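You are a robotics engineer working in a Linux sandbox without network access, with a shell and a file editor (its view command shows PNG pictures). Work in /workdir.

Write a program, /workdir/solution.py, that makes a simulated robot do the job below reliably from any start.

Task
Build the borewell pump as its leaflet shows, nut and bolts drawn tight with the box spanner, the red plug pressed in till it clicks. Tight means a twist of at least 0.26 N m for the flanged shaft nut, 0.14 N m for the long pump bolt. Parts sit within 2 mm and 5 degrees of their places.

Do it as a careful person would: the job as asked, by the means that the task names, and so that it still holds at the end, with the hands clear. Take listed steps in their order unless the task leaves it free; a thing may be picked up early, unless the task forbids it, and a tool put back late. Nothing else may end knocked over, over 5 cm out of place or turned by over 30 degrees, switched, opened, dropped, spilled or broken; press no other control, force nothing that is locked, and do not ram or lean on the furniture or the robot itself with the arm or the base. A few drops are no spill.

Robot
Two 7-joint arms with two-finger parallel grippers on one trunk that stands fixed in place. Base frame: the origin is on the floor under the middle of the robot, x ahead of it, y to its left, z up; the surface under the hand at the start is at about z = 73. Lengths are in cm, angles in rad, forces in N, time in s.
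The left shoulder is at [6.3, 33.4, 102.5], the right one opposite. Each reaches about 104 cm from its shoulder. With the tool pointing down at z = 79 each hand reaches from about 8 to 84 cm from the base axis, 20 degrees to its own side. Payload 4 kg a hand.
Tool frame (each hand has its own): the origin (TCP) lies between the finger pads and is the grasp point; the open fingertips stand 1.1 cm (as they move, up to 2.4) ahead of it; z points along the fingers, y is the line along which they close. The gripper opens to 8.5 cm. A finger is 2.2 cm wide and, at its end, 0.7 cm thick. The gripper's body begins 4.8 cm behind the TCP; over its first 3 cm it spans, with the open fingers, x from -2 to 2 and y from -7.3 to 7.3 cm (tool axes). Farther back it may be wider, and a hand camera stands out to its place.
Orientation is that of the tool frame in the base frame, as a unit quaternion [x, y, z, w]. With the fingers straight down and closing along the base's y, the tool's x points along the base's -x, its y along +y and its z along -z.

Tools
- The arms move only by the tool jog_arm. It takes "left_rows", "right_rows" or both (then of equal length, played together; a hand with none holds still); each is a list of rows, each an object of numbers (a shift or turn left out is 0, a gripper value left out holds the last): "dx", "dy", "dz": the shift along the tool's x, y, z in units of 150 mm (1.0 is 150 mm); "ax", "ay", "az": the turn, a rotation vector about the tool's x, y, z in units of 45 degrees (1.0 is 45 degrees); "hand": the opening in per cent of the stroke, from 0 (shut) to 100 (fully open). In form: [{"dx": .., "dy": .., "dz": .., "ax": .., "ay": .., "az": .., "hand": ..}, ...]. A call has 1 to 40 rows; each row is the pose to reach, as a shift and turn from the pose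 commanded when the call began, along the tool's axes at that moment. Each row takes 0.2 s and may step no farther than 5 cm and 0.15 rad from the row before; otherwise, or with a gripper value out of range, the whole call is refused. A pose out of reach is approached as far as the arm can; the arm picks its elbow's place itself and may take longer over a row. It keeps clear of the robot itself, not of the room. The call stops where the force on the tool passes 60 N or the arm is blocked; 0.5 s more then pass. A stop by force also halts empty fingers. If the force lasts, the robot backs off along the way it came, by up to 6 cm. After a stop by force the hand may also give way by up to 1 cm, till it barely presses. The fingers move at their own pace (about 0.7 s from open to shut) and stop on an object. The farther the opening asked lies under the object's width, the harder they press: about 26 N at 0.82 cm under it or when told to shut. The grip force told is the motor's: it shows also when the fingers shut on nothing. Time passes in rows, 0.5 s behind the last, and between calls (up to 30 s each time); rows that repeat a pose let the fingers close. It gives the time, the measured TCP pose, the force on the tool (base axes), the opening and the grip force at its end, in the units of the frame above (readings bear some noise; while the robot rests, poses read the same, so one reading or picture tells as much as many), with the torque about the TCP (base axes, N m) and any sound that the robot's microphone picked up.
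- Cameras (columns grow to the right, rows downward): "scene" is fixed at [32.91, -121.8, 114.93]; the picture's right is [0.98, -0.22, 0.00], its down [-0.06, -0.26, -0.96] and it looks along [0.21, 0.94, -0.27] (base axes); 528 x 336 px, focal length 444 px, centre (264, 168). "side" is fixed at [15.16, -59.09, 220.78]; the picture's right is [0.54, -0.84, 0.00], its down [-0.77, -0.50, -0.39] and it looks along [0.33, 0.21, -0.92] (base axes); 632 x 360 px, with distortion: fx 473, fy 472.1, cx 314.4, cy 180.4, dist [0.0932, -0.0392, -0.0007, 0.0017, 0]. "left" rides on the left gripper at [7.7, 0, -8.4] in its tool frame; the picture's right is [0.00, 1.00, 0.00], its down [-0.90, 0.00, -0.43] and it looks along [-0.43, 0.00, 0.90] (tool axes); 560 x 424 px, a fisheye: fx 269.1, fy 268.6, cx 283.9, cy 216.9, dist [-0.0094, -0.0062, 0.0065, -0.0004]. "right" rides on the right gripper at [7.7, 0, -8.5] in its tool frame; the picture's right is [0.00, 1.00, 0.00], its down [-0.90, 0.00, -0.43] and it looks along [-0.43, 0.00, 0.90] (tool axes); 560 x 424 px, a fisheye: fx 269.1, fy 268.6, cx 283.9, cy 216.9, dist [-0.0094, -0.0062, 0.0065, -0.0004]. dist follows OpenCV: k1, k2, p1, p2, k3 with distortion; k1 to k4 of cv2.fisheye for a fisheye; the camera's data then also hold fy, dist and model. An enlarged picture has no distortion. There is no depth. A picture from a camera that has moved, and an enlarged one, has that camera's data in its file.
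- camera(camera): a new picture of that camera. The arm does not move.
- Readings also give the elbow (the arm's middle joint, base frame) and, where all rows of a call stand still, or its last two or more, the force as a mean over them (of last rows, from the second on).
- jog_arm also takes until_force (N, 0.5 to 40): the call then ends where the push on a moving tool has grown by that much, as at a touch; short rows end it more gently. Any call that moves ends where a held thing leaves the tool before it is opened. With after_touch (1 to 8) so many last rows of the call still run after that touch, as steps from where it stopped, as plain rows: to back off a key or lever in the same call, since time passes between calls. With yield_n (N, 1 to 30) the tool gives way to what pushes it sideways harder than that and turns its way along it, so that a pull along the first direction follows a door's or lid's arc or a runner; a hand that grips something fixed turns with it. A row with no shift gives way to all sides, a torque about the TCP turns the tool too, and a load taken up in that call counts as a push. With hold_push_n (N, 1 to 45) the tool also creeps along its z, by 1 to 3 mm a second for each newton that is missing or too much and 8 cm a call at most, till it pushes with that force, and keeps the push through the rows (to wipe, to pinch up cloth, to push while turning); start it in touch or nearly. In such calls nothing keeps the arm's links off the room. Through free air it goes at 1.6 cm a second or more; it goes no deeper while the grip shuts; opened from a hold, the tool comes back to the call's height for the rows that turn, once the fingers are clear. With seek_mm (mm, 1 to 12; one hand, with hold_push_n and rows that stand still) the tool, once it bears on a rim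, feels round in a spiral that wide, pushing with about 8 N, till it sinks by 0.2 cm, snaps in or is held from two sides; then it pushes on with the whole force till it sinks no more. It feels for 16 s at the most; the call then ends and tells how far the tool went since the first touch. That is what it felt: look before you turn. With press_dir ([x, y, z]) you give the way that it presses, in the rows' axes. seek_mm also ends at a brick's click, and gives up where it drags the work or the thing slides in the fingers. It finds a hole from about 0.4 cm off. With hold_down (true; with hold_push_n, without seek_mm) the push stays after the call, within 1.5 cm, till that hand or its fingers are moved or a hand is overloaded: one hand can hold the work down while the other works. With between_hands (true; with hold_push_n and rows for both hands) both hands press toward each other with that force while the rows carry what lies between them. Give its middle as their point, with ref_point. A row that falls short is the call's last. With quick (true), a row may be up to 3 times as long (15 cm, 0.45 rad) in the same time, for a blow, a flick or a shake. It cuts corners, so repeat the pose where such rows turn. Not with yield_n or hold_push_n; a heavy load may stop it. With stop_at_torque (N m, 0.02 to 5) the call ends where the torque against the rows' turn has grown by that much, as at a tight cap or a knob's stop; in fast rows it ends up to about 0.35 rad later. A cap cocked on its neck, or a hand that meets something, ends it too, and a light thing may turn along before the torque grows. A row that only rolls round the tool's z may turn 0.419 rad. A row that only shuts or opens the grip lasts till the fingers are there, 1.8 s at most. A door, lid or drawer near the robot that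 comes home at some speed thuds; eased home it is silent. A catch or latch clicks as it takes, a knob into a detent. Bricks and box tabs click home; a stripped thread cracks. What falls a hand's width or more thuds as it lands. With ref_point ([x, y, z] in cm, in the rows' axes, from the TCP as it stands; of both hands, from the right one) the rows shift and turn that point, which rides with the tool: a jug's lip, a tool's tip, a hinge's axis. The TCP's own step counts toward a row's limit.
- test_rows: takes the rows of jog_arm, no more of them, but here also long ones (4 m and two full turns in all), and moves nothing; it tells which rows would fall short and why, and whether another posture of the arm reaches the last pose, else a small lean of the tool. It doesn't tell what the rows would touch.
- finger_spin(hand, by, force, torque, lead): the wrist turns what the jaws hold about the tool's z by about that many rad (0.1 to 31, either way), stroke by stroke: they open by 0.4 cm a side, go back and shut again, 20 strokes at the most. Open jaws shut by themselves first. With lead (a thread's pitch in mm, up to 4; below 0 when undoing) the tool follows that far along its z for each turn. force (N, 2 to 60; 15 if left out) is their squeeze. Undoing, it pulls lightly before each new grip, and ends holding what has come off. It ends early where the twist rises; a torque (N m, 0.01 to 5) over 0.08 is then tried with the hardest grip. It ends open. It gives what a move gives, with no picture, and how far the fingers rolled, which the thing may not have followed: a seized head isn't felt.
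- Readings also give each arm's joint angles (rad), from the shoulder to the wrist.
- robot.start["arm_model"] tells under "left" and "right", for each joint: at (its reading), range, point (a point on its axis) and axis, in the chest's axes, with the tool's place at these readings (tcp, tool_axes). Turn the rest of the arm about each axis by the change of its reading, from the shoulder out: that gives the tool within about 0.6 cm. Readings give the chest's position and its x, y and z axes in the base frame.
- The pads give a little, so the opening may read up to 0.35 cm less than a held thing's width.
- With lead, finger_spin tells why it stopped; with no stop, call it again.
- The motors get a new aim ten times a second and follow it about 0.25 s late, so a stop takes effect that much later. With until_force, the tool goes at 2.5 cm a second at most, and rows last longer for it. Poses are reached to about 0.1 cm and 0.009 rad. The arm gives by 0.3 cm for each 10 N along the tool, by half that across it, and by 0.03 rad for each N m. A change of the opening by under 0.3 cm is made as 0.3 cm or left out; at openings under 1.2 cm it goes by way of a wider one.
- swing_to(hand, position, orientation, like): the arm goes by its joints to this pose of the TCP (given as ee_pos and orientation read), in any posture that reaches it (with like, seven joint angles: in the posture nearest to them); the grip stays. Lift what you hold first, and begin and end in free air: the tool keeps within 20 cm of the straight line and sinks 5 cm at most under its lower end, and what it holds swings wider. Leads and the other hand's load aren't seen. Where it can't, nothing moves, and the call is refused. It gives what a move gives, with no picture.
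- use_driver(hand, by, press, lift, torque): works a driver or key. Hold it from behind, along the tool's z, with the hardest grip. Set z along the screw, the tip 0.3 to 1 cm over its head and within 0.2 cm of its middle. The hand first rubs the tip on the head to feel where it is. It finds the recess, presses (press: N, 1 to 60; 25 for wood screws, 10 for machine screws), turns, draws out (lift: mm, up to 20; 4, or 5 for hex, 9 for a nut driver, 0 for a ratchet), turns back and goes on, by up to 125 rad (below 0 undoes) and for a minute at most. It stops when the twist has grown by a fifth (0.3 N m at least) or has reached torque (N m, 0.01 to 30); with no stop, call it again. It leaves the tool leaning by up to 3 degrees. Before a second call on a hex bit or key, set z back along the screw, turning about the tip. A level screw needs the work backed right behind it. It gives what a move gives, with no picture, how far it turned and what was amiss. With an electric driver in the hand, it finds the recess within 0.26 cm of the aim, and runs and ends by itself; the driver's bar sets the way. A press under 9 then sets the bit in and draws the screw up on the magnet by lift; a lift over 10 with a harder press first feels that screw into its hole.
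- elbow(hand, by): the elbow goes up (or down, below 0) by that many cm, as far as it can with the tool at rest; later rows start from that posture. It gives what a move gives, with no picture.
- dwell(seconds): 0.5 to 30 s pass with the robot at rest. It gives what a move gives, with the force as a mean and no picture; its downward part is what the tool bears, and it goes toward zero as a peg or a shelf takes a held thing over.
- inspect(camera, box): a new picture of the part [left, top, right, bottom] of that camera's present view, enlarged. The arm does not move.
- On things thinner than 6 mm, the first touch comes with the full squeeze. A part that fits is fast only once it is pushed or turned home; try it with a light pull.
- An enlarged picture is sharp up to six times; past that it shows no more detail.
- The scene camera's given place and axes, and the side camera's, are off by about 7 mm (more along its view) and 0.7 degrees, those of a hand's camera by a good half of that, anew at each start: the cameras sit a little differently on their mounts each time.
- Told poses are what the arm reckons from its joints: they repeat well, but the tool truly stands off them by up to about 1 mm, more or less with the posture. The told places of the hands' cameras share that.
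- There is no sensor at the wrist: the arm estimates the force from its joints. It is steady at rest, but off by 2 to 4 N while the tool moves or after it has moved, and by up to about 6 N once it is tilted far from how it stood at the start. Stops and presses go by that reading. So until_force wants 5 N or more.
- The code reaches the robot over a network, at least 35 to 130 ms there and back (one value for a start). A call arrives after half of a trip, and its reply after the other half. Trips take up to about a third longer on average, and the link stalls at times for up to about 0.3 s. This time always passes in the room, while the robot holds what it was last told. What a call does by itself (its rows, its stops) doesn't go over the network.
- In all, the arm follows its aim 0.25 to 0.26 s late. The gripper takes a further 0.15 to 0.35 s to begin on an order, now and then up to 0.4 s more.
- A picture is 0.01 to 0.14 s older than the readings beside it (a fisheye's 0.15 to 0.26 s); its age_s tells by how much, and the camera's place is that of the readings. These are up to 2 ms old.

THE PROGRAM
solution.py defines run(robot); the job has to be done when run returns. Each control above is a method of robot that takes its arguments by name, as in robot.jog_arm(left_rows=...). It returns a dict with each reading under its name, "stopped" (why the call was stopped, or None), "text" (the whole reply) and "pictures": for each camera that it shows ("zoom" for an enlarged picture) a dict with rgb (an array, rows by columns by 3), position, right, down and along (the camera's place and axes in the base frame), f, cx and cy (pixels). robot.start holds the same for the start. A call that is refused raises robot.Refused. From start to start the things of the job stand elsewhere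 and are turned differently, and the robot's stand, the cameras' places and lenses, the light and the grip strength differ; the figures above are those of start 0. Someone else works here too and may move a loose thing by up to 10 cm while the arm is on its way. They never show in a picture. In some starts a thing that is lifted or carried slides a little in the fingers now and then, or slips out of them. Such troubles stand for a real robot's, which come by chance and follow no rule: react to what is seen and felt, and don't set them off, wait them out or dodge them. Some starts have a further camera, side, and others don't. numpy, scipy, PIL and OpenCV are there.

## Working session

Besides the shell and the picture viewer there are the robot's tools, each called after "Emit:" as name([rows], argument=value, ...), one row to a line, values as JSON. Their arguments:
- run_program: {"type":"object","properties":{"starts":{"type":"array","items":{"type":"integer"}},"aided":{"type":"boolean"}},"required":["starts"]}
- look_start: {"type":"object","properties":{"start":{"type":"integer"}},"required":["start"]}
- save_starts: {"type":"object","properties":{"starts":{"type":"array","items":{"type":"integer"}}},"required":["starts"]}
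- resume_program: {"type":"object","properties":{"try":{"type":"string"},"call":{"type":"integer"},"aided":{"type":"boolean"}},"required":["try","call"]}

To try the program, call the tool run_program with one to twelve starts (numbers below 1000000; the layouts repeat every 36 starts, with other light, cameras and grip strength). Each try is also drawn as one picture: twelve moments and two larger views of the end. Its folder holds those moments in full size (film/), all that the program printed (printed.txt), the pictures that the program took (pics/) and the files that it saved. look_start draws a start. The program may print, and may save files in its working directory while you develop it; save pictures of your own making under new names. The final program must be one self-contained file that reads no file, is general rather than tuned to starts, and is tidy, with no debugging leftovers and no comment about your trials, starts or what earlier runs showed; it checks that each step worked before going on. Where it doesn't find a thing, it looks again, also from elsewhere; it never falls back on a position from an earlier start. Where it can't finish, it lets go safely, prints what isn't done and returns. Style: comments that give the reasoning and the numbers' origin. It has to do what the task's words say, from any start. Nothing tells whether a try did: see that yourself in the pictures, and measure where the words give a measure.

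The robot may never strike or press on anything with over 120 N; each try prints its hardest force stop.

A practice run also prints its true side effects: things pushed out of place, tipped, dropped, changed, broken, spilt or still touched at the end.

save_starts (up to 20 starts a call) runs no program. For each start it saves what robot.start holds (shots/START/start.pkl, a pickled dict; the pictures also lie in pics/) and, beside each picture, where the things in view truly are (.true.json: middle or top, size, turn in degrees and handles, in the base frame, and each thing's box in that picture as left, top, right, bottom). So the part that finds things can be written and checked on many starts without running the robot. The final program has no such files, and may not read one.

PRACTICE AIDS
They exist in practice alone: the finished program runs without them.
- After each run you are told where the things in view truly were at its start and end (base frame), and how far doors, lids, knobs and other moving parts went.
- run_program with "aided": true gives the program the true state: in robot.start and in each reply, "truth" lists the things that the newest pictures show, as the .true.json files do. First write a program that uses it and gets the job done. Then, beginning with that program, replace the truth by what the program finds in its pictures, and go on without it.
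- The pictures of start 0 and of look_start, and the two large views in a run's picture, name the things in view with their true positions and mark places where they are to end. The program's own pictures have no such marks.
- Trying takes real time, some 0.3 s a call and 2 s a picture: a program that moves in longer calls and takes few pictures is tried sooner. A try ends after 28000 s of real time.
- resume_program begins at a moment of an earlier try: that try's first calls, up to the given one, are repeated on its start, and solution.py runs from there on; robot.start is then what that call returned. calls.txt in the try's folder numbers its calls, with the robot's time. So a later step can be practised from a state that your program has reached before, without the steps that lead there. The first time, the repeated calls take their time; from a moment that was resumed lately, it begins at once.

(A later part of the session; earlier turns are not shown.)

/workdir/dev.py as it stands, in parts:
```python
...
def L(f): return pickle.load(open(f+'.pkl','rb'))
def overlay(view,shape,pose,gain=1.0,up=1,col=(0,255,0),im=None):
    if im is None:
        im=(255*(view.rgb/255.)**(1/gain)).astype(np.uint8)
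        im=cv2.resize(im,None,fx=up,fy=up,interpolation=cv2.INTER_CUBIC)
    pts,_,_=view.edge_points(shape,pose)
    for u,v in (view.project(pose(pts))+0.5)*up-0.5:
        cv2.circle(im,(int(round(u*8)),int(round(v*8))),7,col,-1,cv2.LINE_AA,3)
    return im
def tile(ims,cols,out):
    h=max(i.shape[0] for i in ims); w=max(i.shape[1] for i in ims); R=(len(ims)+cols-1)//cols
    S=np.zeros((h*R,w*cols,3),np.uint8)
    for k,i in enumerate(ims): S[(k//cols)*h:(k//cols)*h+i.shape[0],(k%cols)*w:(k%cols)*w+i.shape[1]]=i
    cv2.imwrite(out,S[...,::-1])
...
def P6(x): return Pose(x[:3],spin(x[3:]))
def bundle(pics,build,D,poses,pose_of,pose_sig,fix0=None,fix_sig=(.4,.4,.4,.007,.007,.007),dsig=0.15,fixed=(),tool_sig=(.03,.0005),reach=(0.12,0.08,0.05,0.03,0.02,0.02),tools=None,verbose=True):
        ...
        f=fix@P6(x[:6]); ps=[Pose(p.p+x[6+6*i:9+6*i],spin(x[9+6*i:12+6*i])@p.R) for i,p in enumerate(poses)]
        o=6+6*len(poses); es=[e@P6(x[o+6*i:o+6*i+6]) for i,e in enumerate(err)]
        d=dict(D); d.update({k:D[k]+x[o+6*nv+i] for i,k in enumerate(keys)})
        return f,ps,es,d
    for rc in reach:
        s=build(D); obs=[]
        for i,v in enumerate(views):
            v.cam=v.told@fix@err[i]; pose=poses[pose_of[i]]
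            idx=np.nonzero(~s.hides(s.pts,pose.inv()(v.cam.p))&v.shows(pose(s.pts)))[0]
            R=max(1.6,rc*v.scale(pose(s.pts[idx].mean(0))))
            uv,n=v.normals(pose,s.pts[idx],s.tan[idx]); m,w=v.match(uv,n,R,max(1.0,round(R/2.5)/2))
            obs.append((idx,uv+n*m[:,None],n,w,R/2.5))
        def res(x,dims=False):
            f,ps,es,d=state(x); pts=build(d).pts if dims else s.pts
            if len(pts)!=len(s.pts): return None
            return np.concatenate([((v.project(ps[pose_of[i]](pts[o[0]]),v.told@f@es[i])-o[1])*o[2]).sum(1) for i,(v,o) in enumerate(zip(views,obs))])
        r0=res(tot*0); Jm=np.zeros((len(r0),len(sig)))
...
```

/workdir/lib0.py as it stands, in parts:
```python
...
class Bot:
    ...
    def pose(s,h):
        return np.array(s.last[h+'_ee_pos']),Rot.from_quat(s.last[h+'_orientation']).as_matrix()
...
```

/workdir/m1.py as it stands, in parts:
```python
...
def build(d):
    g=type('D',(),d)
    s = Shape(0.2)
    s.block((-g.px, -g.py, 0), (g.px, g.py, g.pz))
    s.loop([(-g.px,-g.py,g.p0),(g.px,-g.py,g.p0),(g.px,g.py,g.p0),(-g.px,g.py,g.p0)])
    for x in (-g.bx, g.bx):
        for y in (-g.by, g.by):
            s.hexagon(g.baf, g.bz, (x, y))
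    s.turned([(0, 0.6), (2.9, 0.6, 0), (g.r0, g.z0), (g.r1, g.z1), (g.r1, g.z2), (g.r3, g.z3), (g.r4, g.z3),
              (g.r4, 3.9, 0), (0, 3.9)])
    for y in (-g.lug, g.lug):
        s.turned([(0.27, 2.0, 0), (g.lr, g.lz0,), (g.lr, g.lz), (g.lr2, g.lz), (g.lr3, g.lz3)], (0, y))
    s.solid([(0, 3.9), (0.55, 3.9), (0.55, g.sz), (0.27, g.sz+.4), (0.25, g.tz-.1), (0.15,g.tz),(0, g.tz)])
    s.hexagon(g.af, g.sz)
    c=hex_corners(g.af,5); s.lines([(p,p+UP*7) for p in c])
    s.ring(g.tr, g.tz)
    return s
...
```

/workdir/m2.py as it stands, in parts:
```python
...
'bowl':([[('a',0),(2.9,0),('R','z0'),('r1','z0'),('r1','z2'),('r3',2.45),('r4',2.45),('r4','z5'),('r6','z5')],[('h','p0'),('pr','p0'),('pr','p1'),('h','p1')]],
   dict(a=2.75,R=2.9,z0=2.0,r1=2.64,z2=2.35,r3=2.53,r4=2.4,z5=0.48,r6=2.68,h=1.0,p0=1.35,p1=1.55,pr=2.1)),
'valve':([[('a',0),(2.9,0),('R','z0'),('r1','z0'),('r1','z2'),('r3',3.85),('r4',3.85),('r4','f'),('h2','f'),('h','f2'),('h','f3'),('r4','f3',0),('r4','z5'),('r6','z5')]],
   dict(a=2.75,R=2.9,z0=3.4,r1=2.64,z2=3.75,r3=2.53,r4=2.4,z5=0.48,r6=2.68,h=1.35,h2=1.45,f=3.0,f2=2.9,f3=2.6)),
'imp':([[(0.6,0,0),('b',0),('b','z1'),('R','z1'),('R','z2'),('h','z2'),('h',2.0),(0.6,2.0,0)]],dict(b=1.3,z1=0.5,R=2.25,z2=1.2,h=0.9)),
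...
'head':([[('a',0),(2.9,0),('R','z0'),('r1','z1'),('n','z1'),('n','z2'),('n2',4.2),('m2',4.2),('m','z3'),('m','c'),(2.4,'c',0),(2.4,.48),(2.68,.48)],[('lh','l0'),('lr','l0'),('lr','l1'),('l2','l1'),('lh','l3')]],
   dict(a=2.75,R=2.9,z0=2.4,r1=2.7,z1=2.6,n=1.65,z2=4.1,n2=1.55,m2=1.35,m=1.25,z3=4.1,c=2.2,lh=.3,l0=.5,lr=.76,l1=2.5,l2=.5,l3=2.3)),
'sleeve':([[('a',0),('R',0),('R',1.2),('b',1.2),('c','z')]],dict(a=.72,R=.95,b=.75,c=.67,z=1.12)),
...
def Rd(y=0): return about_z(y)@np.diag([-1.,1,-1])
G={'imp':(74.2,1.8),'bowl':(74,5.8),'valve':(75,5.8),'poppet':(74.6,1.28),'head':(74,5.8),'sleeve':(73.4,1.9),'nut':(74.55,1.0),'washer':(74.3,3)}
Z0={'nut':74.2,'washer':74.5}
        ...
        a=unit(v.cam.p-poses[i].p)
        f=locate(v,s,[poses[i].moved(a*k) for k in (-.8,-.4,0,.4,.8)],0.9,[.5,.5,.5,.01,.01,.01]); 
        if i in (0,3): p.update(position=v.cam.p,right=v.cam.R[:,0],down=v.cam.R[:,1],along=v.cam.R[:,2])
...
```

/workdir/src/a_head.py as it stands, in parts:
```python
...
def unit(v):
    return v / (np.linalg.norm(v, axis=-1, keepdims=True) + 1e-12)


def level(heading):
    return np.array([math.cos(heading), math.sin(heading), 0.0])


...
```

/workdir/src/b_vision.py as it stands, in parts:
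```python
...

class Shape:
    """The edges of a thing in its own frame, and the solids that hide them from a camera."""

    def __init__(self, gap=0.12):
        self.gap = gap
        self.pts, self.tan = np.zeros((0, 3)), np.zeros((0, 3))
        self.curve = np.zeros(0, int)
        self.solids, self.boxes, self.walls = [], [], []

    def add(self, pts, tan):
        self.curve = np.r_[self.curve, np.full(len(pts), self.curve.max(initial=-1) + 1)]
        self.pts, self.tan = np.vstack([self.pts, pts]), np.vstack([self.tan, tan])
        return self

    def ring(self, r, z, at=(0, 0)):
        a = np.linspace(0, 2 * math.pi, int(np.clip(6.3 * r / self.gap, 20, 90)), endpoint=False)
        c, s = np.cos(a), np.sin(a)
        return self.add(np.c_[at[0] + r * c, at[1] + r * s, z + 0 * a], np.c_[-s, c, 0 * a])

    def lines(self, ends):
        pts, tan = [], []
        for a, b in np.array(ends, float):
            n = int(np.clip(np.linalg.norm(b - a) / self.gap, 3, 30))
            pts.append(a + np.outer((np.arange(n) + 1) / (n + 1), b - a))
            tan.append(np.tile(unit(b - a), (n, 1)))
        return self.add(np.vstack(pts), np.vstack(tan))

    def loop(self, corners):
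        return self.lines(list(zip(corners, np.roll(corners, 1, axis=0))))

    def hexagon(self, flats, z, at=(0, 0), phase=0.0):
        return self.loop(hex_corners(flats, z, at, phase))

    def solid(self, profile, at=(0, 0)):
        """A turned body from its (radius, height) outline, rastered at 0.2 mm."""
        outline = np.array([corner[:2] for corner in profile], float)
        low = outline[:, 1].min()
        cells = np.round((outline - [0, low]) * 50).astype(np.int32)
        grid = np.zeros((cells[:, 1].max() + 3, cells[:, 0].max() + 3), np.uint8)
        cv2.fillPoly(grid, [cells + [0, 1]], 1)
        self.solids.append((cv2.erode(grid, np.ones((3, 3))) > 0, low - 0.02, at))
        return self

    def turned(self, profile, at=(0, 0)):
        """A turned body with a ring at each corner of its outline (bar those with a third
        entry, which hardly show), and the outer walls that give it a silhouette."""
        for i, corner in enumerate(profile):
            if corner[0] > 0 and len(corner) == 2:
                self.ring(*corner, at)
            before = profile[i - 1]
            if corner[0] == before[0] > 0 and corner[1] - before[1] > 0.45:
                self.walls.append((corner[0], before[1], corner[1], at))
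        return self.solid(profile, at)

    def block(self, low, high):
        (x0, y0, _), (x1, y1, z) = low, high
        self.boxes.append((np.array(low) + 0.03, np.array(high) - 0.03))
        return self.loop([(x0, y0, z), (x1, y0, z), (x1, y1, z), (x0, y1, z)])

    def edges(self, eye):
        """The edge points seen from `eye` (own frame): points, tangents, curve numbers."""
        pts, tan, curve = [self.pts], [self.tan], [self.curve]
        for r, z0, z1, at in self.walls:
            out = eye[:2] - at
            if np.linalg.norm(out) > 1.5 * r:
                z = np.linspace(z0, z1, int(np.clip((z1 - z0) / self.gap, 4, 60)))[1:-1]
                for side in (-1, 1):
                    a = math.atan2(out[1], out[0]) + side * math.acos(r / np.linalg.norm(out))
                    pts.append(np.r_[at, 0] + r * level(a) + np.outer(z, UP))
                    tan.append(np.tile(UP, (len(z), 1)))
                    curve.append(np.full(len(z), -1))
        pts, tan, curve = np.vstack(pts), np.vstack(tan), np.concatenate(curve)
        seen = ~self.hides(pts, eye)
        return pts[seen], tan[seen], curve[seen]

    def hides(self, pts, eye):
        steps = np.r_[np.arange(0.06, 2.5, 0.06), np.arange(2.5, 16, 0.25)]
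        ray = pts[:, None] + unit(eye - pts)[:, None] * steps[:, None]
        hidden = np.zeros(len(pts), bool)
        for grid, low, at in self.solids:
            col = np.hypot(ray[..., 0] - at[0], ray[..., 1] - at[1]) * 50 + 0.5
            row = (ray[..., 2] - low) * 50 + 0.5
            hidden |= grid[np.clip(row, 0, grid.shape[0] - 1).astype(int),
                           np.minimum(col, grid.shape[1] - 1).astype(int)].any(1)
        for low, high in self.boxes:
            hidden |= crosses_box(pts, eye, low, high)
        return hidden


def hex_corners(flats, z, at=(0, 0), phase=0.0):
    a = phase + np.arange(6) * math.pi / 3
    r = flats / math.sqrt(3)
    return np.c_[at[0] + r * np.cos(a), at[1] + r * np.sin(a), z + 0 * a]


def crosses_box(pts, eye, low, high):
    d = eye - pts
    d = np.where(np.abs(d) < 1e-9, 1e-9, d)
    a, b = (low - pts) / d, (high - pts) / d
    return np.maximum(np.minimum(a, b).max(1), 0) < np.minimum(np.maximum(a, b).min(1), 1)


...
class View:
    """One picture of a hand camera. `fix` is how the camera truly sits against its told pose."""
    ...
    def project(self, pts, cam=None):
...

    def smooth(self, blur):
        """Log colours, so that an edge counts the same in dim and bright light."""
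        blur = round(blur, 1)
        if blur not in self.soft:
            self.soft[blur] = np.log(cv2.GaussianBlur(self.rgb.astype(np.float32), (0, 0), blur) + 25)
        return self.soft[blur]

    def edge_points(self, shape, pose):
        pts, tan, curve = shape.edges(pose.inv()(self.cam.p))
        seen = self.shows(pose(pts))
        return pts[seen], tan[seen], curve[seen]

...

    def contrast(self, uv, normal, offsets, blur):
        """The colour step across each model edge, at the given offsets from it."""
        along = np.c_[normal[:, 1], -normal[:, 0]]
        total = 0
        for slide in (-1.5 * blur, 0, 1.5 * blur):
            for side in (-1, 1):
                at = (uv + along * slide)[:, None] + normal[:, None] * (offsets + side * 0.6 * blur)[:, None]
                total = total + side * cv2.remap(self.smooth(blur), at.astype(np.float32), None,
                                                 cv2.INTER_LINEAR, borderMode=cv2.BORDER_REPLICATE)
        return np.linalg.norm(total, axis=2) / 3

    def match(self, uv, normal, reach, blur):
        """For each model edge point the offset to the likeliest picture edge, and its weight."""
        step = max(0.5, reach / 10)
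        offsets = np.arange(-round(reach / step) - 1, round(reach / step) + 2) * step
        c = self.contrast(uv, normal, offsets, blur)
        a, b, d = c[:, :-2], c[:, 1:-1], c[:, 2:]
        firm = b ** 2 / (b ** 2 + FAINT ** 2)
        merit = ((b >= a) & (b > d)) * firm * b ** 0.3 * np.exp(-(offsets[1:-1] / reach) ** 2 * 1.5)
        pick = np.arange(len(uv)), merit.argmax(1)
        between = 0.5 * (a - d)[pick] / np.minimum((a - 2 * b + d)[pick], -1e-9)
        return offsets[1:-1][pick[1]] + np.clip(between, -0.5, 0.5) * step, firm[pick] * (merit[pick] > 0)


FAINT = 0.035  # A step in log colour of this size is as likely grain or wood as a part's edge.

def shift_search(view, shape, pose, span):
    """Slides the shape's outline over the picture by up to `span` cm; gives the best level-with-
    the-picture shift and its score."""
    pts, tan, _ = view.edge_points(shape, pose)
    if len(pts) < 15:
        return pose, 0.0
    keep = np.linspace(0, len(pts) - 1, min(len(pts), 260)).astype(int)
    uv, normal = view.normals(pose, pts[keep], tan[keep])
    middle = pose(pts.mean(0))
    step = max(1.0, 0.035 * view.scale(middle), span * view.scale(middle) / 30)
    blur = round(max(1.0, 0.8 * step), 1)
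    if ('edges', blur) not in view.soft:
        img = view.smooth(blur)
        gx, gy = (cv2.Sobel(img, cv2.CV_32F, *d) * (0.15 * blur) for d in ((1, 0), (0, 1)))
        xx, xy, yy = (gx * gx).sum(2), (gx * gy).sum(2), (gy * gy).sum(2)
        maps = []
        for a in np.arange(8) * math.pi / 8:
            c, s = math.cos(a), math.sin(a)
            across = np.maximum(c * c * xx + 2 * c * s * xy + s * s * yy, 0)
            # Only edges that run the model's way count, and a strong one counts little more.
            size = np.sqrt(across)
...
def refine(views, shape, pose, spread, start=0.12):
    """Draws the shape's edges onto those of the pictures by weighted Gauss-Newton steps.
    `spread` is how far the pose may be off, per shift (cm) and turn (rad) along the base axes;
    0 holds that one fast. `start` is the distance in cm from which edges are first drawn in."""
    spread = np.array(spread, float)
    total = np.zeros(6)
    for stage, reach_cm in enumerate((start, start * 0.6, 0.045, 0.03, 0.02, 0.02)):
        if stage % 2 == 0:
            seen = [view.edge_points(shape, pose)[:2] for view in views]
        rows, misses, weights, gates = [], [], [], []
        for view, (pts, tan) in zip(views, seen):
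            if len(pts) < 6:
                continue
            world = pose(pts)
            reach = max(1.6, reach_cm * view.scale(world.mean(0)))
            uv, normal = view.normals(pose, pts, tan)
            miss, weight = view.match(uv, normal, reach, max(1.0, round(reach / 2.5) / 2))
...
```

```bash
cd /workdir; python3 - <<'E'
s=open('src/b_vision.py').read()
a=s.index('class Shape:'); b=s.index('def hex_corners')
s=s[:a]+'''class Shape:
    """The edges of a thing in its own frame, and the solids that hide them from a camera."""

    def __init__(self, gap=0.12):
        self.gap = gap
        # Per edge point: its place, the edge's direction, and a place just off the surface.
        self.pts, self.tan, self.off = np.zeros((3, 0, 3))
        self.solids, self.boxes, self.walls = [], [], []

    def add(self, pts, tan, out):
        self.pts, self.tan = np.vstack([self.pts, pts]), np.vstack([self.tan, tan])
        self.off = np.vstack([self.off, pts + 0.035 * out])
        return self

    def ring(self, r, z, at=(0, 0), out=(1, 1)):
        a = np.linspace(0, 2 * math.pi, int(np.clip(6.3 * r / self.gap, 20, 90)), endpoint=False)
        radial = np.c_[np.cos(a), np.sin(a), 0 * a]
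        return self.add(np.r_[at, z] + r * radial, np.cross(UP, radial), out[0] * radial + out[1] * UP)

    def line(self, a, b, out):
        n = int(np.clip(np.linalg.norm(np.subtract(b, a)) / self.gap, 4, 30))
        pts = a + np.outer(np.arange(1, n + 1) / (n + 1), np.subtract(b, a))
        return self.add(pts, np.tile(unit(np.subtract(b, a)), (n, 1)), np.array(out))

    def loop(self, corners, out=(1, 1)):
        """A level polygon, its corners given counter-clockwise."""
        for a, b in zip(corners, np.roll(corners, -1, axis=0)):
            self.line(a, b, out[0] * np.cross(unit(b - a), UP) + out[1] * UP)
        return self

    def hexagon(self, flats, z, at=(0, 0), phase=0.0, out=(1, 1)):
        return self.loop(hex_corners(flats, z, at, phase), out)

    def solid(self, profile, at=(0, 0)):
        """A turned body from its (radius, height) outline, rastered at 0.1 mm."""
        outline = np.array([corner[:2] for corner in profile], float)
        low = outline[:, 1].min() - 0.01
        cells = np.round((outline - [0, low]) * 100).astype(np.int32)
        grid = np.zeros((cells[:, 1].max() + 2, cells[:, 0].max() + 2), np.uint8)
        self.solids.append((cv2.fillPoly(grid, [cells], 1) > 0, low, at))
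        return self

    def turned(self, profile, at=(0, 0)):
        """A turned body, outlined counter-clockwise. Each corner gives a ring (bar those with a
        third entry, which hardly show), and each outer wall a silhouette."""
        outline = np.array([corner[:2] for corner in profile], float)
        sides = unit(outline - np.roll(outline, 1, axis=0))
        for i, (r, z) in enumerate(outline):
            run = sides[i] + sides[(i + 1) % len(sides)]
            if r > 0 and len(profile[i]) == 2:
                self.ring(r, z, at, (run[1], -run[0]))
            if r == outline[i - 1, 0] > 0 and z - outline[i - 1, 1] > 0.45:
                self.walls.append((r, outline[i - 1, 1], z, at))
        return self.solid(profile, at)

    def block(self, low, high):
        """A box, by the edges of its top."""
        (x0, y0, _), (x1, y1, z) = low, high
        self.boxes.append((np.array(low), np.array(high)))
        return self.loop(np.array([(x0, y0, z), (x1, y0, z), (x1, y1, z), (x0, y1, z)]))

    def edges(self, eye):
        """The edge points and their directions that can be seen from `eye` (own frame)."""
        pts, tan, off = [self.pts], [self.tan], [self.off]
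        for r, z0, z1, at in self.walls:
            out = eye[:2] - at
            if np.linalg.norm(out) > 1.5 * r:
                z = np.linspace(z0, z1, int(np.clip((z1 - z0) / self.gap, 4, 60)))[1:-1]
                for side in (-1, 1):
                    radial = level(math.atan2(out[1], out[0]) + side * math.acos(r / np.linalg.norm(out)))
                    pts.append(np.r_[at, 0] + r * radial + np.outer(z, UP))
                    tan.append(np.tile(UP, (len(z), 1)))
                    off.append(pts[-1] + 0.035 * radial)
        seen = ~self.hides(np.vstack(off), eye)
        return np.vstack(pts)[seen], np.vstack(tan)[seen]

    def hides(self, pts, eye):
        steps = np.r_[np.arange(0.05, 2.5, 0.07), np.arange(2.5, 15, 0.25)].astype(np.float32)
        x, y, z = (pts.T.astype(np.float32)[..., None]
                   + unit(eye - pts).T.astype(np.float32)[..., None] * steps)
        hidden = np.zeros(len(pts), bool)
        for grid, low, at in self.solids:
            col = np.minimum(np.hypot(x - at[0], y - at[1]) * 100 + 0.5, grid.shape[1] - 1)
            row = np.clip((z - low) * 100 + 0.5, 0, grid.shape[0] - 1)
            hidden |= grid[row.astype(np.int32), col.astype(np.int32)].any(1)
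        for low, high in self.boxes:
            hidden |= crosses_box(pts, eye, low, high)
        return hidden


'''+s[b:]
s=s.replace("pts, tan, curve = shape.edges(pose.inv()(self.cam.p))","pts, tan = shape.edges(pose.inv()(self.cam.p))").replace("return pts[seen], tan[seen], curve[seen]","return pts[seen], tan[seen]").replace("pts, tan, _ = view.edge_points","pts, tan = view.edge_points").replace("view.edge_points(shape, pose)[:2]","view.edge_points(shape, pose)")
a=s.index('    def smooth(self'); b=s.index('    def edge_points')
s=s[:a]+'''    def smooth(self, blur):
        if blur not in self.soft:
            self.soft[blur] = cv2.GaussianBlur(self.rgb.astype(np.float32), (0, 0), blur) + DARK
        return self.soft[blur]

'''+s[b:]
a=s.index('    def contrast(self'); b=s.index('    def match')
s=s[:a]+'''    def contrast(self, uv, normal, offsets, blur):
        """The colour step across each model edge at the given offsets from it, as a share of
        the brightness there, so that an edge counts the same in dim and in bright light."""
        along = np.c_[normal[:, 1], -normal[:, 0]]
        sides = []
        for side in (-0.6 * blur, 0.6 * blur):
            at = uv[:, None] + normal[:, None] * (offsets + side)[:, None]
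            sides.append(sum(cv2.remap(self.smooth(blur), np.float32(at + along[:, None] * slide * blur),
                                       None, cv2.INTER_LINEAR, borderMode=cv2.BORDER_REPLICATE)
                             for slide in (-1.5, 0, 1.5)))
        return np.linalg.norm((sides[1] - sides[0]) / sides[0].mean(1, keepdims=True), axis=2)

'''+s[b:]
s=s.replace("img = view.smooth(blur)","img = np.log(view.smooth(blur))")
s=s.replace("FAINT = 0.035  # A step in log colour of this size is as likely grain or wood as a part's edge.","DARK = 25  # Grey levels added before colours are compared by ratio, to drown the grain of dark areas.\nFAINT = 0.035  # A relative colour step of this size is as likely grain or wood as a part's edge.")
open('src/b_vision.py','w').write(s)
s=open('dev.py').read()
s=s.replace("pts,_,_=view","pts,_=view").replace("s.hides(s.pts,","s.hides(s.off,")
open('dev.py','w').write(s)
s=open('m1.py').read()
s=s.replace("s.loop([(-g.px,-g.py,g.p0),(g.px,-g.py,g.p0),(g.px,g.py,g.p0),(-g.px,g.py,g.p0)])","s.loop(np.array([(-g.px,-g.py,g.p0),(g.px,-g.py,g.p0),(g.px,g.py,g.p0),(-g.px,g.py,g.p0)]),(1,0))").replace("s.lines([(p,p+UP*7) for p in c])","[s.line(p,p+UP*7,unit(p*[1,1,0])) for p in c]").replace("py=6.49","py=6.59").replace("(g.r1, g.z1)","(g.r1, g.z0)")
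open('m1.py','w').write(s)
s=open('m2.py').read()
s=s.replace("(-.8,-.4,0,.4,.8)],0.9","(-1.2,-.8,-.4,-.2,0,.2,.4,.8,1.2)],1.0").replace("p0=1.35,p1=1.55,pr=2.1","p0=1.45,p1=1.6,pr=2.12").replace("f=3.0,f2=2.9,f3=2.6","f=2.95,f2=2.85,f3=2.6").replace("n=1.65,z2=4.1,n2=1.55,m2=1.35,m=1.25","n=1.65,z2=4.1,n2=1.55,m2=1.38,m=1.28").replace("l1=2.5","l1=2.6").replace("'head':(74,5.8)","'head':(73.7,5.8)")
open('m2.py','w').write(s)
E
python3 m1.py | sed -n '14,17p'; python3 m2.py head bowl valve imp sleeve nut washer poppet| grep -v "^  sd\|^score"; python3 m2.py head valve >/dev/null
```

```text
score 0.70 fix [-0.774  0.004 -1.004] [-0.005  0.33   0.097] sd [0.018 0.02  0.031] [0.026 0.026 0.048]
{'p0': -0.034, 'px': 4.591, 'py': 6.597, 'pz': 0.533, 'bx': 3.5, 'by': 5.5, 'baf': 1.041, 'bz': 0.998, 'r0': 2.909, 'z0': 4.476, 'r1': 2.649, 'z1': 4.5, 'z2': 4.838, 'r3': 2.525, 'z3': 4.953, 'r4': 2.421, 'lug': 4.0, 'lr': 0.895, 'lz0': 2.698, 'lz': 4.102, 'lr2': 0.672, 'lr3': 0.307, 'lz3': 3.756, 'sz': 13.292, 'af': 1.109, 'tz': 14.687, 'tr': 0.2}
  sd {'p0': 0.028, 'pz': 0.028, 'bz': 0.028, 'z0': 0.028, 'z1': 0.15, 'z2': 0.028, 'z3': 0.029, 'lz0': 0.029, 'lz': 0.028, 'lz3': 0.033, 'sz': 0.03, 'tz': 0.03}
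[ 57.543 -29.998  73.   ] -0.05079499560078337
== head [-0.451 -0.185  0.058] 
{'a': 2.762, 'R': 2.901, 'z0': 2.351, 'r1': 2.648, 'z1': 2.603, 'n': 1.64, 'z2': 4.197, 'n2': 1.64, 'm2': 1.396, 'm': 1.297, 'z3': 4.094, 'c': 2.237, 'lh': 0.324, 'l0': 0.512, 'lr': 0.745, 'l1': 2.584, 'l2': 0.477, 'l3': 2.438}
== bowl [-0.054  0.05  -0.166] [ 33.813 -52.541  72.947]
{'a': 2.778, 'R': 2.905, 'z0': 1.981, 'r1': 2.644, 'z2': 2.324, 'r3': 2.524, 'r4': 2.4, 'z5': 0.482, 'r6': 2.68, 'h': 0.995, 'p0': 1.49, 'p1': 1.604, 'pr': 2.111}
== valve [-0.151 -0.076 -0.062] [ 70.029 -35.094  72.92 ]
{'a': 2.76, 'R': 2.907, 'z0': 3.386, 'r1': 2.642, 'z2': 3.73, 'r3': 2.522, 'r4': 2.394, 'z5': 0.475, 'r6': 2.672, 'h': 1.349, 'h2': 1.441, 'f': 2.953, 'f2': 2.824, 'f3': 2.823}
== imp [-0.012  0.06  -0.151] [ 39.454 -33.938  72.887]
{'b': 1.299, 'z1': 0.509, 'R': 2.249, 'z2': 1.208, 'h': 0.9}
== sleeve [ 0.1   -0.091 -0.21 ] [ 52.216 -15.229  72.883]
{'a': 0.73, 'R': 0.942, 'b': 0.748, 'c': 0.668, 'z': 1.099}
== nut [-0.069 -0.136 -0.298] [ 63.794 -13.579  73.833]
{'a': 0.33, 'R': 0.949, 'z1': 0.108, 'b': 0.875, 'z2': 0.226}
== washer [ 0.035 -0.007 -0.207] 
{'a': 0.69, 'R': 1.5, 'b': 0.756, 'z': 0.318}
== poppet [-0.032 -0.129 -0.167] 
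{'a': 1.135, 'b': 1.288, 'z0': 0.146, 'z1': 0.606, 'R': 1.9, 'z2': 0.796, 'c': 1.806, 'z3': 0.942, 'e': 1.649, 'z4': 1.095, 's': 0.638, 'z5': 2.479, 't': 0.543}
```

```bash
cd /workdir; cat >> dev.py <<'E'
def rect(view,O,U,V,ur,vr,s=100,gain=1.0,step=0.5):
    u=np.arange(ur[0],ur[1],1/s); v=np.arange(vr[1],vr[0],-1/s)
    P=np.array(O,float)+u[None,:,None]*np.array(U,float)+v[:,None,None]*np.array(V,float)
    im=cv2.remap(view.rgb,view.project(P).astype(np.float32),None,cv2.INTER_CUBIC)
    if gain!=1: im=(255*(im/255.)**(1/gain)).astype(np.uint8)
    o=im.copy()
    for g in np.arange(np.ceil(ur[0]/step)*step,ur[1],step):
        x=int(round((g-ur[0])*s)); cv2.line(o,(x,0),(x,len(v)),(0,255,255),1)
    for g in np.arange(np.ceil(vr[0]/step)*step,vr[1],step):
        y=int(round((vr[1]-g)*s)); cv2.line(o,(0,y),(len(u),y),(0,255,255),1)
    im=cv2.addWeighted(im,0.75,o,0.25,0)
    for g in np.arange(np.ceil(ur[0]/step/2)*step*2,ur[1],step*2): cv2.putText(im,'%g'%g,(int((g-ur[0])*s)+2,10),0,0.35,(255,0,255),1)
    for g in np.arange(np.ceil(vr[0]/step/2)*step*2,vr[1],step*2): cv2.putText(im,'%g'%g,(2,int((vr[1]-g)*s)-2),0,0.35,(255,0,255),1)
    return im
def ray(view,uv):
    x=(np.array(uv,float)-view.centre)/view.f
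    return unit(view.cam.R@np.r_[x,1])
def tri(*obs):
    A=0;b=0
    for v,uv in obs:
        d=ray(v,uv); M=np.eye(3)-np.outer(d,d); A=A+M; b=b+M@v.cam.p
    return np.linalg.solve(A,b)
def onz(v,uv,z):
    d=ray(v,uv); return v.cam.p+d*(z-v.cam.p[2])/d[2]
E
python3 - <<'E'
from dev import *
fix=P6(np.load('fix3.npy')); d='runs/007_start3/'
V={n:View(L(d+n),fix) for n in ('rack0','rack1','rack2','rack3','sp_over')}
k=1/0.8
def px(n,x,y):
    o={'rack0':(0,448),'rack1':(448,448),'rack2':(896,448),'rack3':(1344,448),'sp_over':(0,896)}[n]
    return V[n],((x-o[0])*k,(y-o[1])*k)
B=np.array([57.543,-30,73])
print('hole1',tri(px('rack1',657,664),px('rack2',1151,725),px('sp_over',109,1079))-B)
print('hole2',tri(px('rack1',571,638),px('rack2',1069,700))-B)
print('head1',tri(px('rack1',605,630),px('rack2',1187,666))-B,'head2',tri(px('rack1',480,617),px('rack2',1067,654))-B)
print('corner',tri(px('rack1',829,758),px('sp_over',343,1128))-B, tri(px('rack1',527,668),px('rack2',1026,733))-B)
print('handle',tri(px('rack1',787,701),px('rack2',1300,753),px('sp_over',272,1106))-B)
for p in ((1534,626),(1631,659)): print('leaf foot',onz(*px('rack3',*p),73)-B)
print(onz(*px('rack1',789,582),73)-B)
# top corners: same y as the foot corners
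for p,y in (((1507,468),None),((1757,549),None)):
    v,uv=px('rack3',*p); dd=ray(v,uv); print([ (v.cam.p+dd*(z-v.cam.p[2])/dd[2]-B).round(1) for z in (95,97,99,101)])
for p in ((1454,553),(1732,638),(1394,738)): print('table',onz(*px('rack3',*p),73)-B)
O=B+[0,0,0]
ims=[rect(V['rack1'],O+[0,0,4.4],[0,-1,0],[1,0,0],(-33,-14),(10,19),s=46),rect(V['rack0'],O+[0,0,0.6],[0,-1,0],[1,0,0],(-26,-12),(3,9.6),s=62),
     rect(V['sp_over'],O+[0,0,9.6],[0,-1,0],[1,0,0],(-26,-14),(10.5,18.5),s=52),
     rect(View(L('runs/005_start3/plug_side'),fix),[56.3,-45.1,73],[1,0,0],[0,0,1],(-4,4),(-1,3),s=100),
     rect(View(L('runs/005_start3/spanner_side')),[72,-10.5,73],[0.25,-0.97,0],[0,0,1],(-5,5),(4,11.5),s=56),
     rect(View(L('runs/005_start3/bolt_side')),[72,-2.5,73],[0,-1,0],[0,0,1],(-4,4),(14,18),s=100)]
print(onz(View(L('runs/004_start3/plug_top'),fix),(412*1,170),74.6))
tile(ims,2,'v/a.png')
E
```

```text
hole1 [14.489 25.173  4.342]
hole2 [14.463 29.682  4.683]
head1 [14.896 25.645 16.595] head2 [14.156 29.39  16.578]
corner [12.52  15.582  4.911] [12.274 31.397  4.377]
handle [14.581 18.841  9.034]
leaf foot [22.154 19.02   0.   ]
leaf foot [ 20.997 -23.014   0.   ]
[21.391 19.796  0.   ]
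[array([43.7, 24.1, 22. ]), array([40.2, 21.8, 24. ]), array([36.8, 19.6, 26. ]), array([33.4, 17.3, 28. ])]
[array([ 43.2, -28.8,  22. ]), array([ 39.8, -26. ,  24. ]), array([ 36.4, -23.1,  26. ]), array([ 33. , -20.3,  28. ])]
table [41.079 59.207  0.   ]
table [ 41.678 -60.462   0.   ]
table [-38.062  59.557   0.   ]
[ 53.855 -45.096  74.6  ]
```

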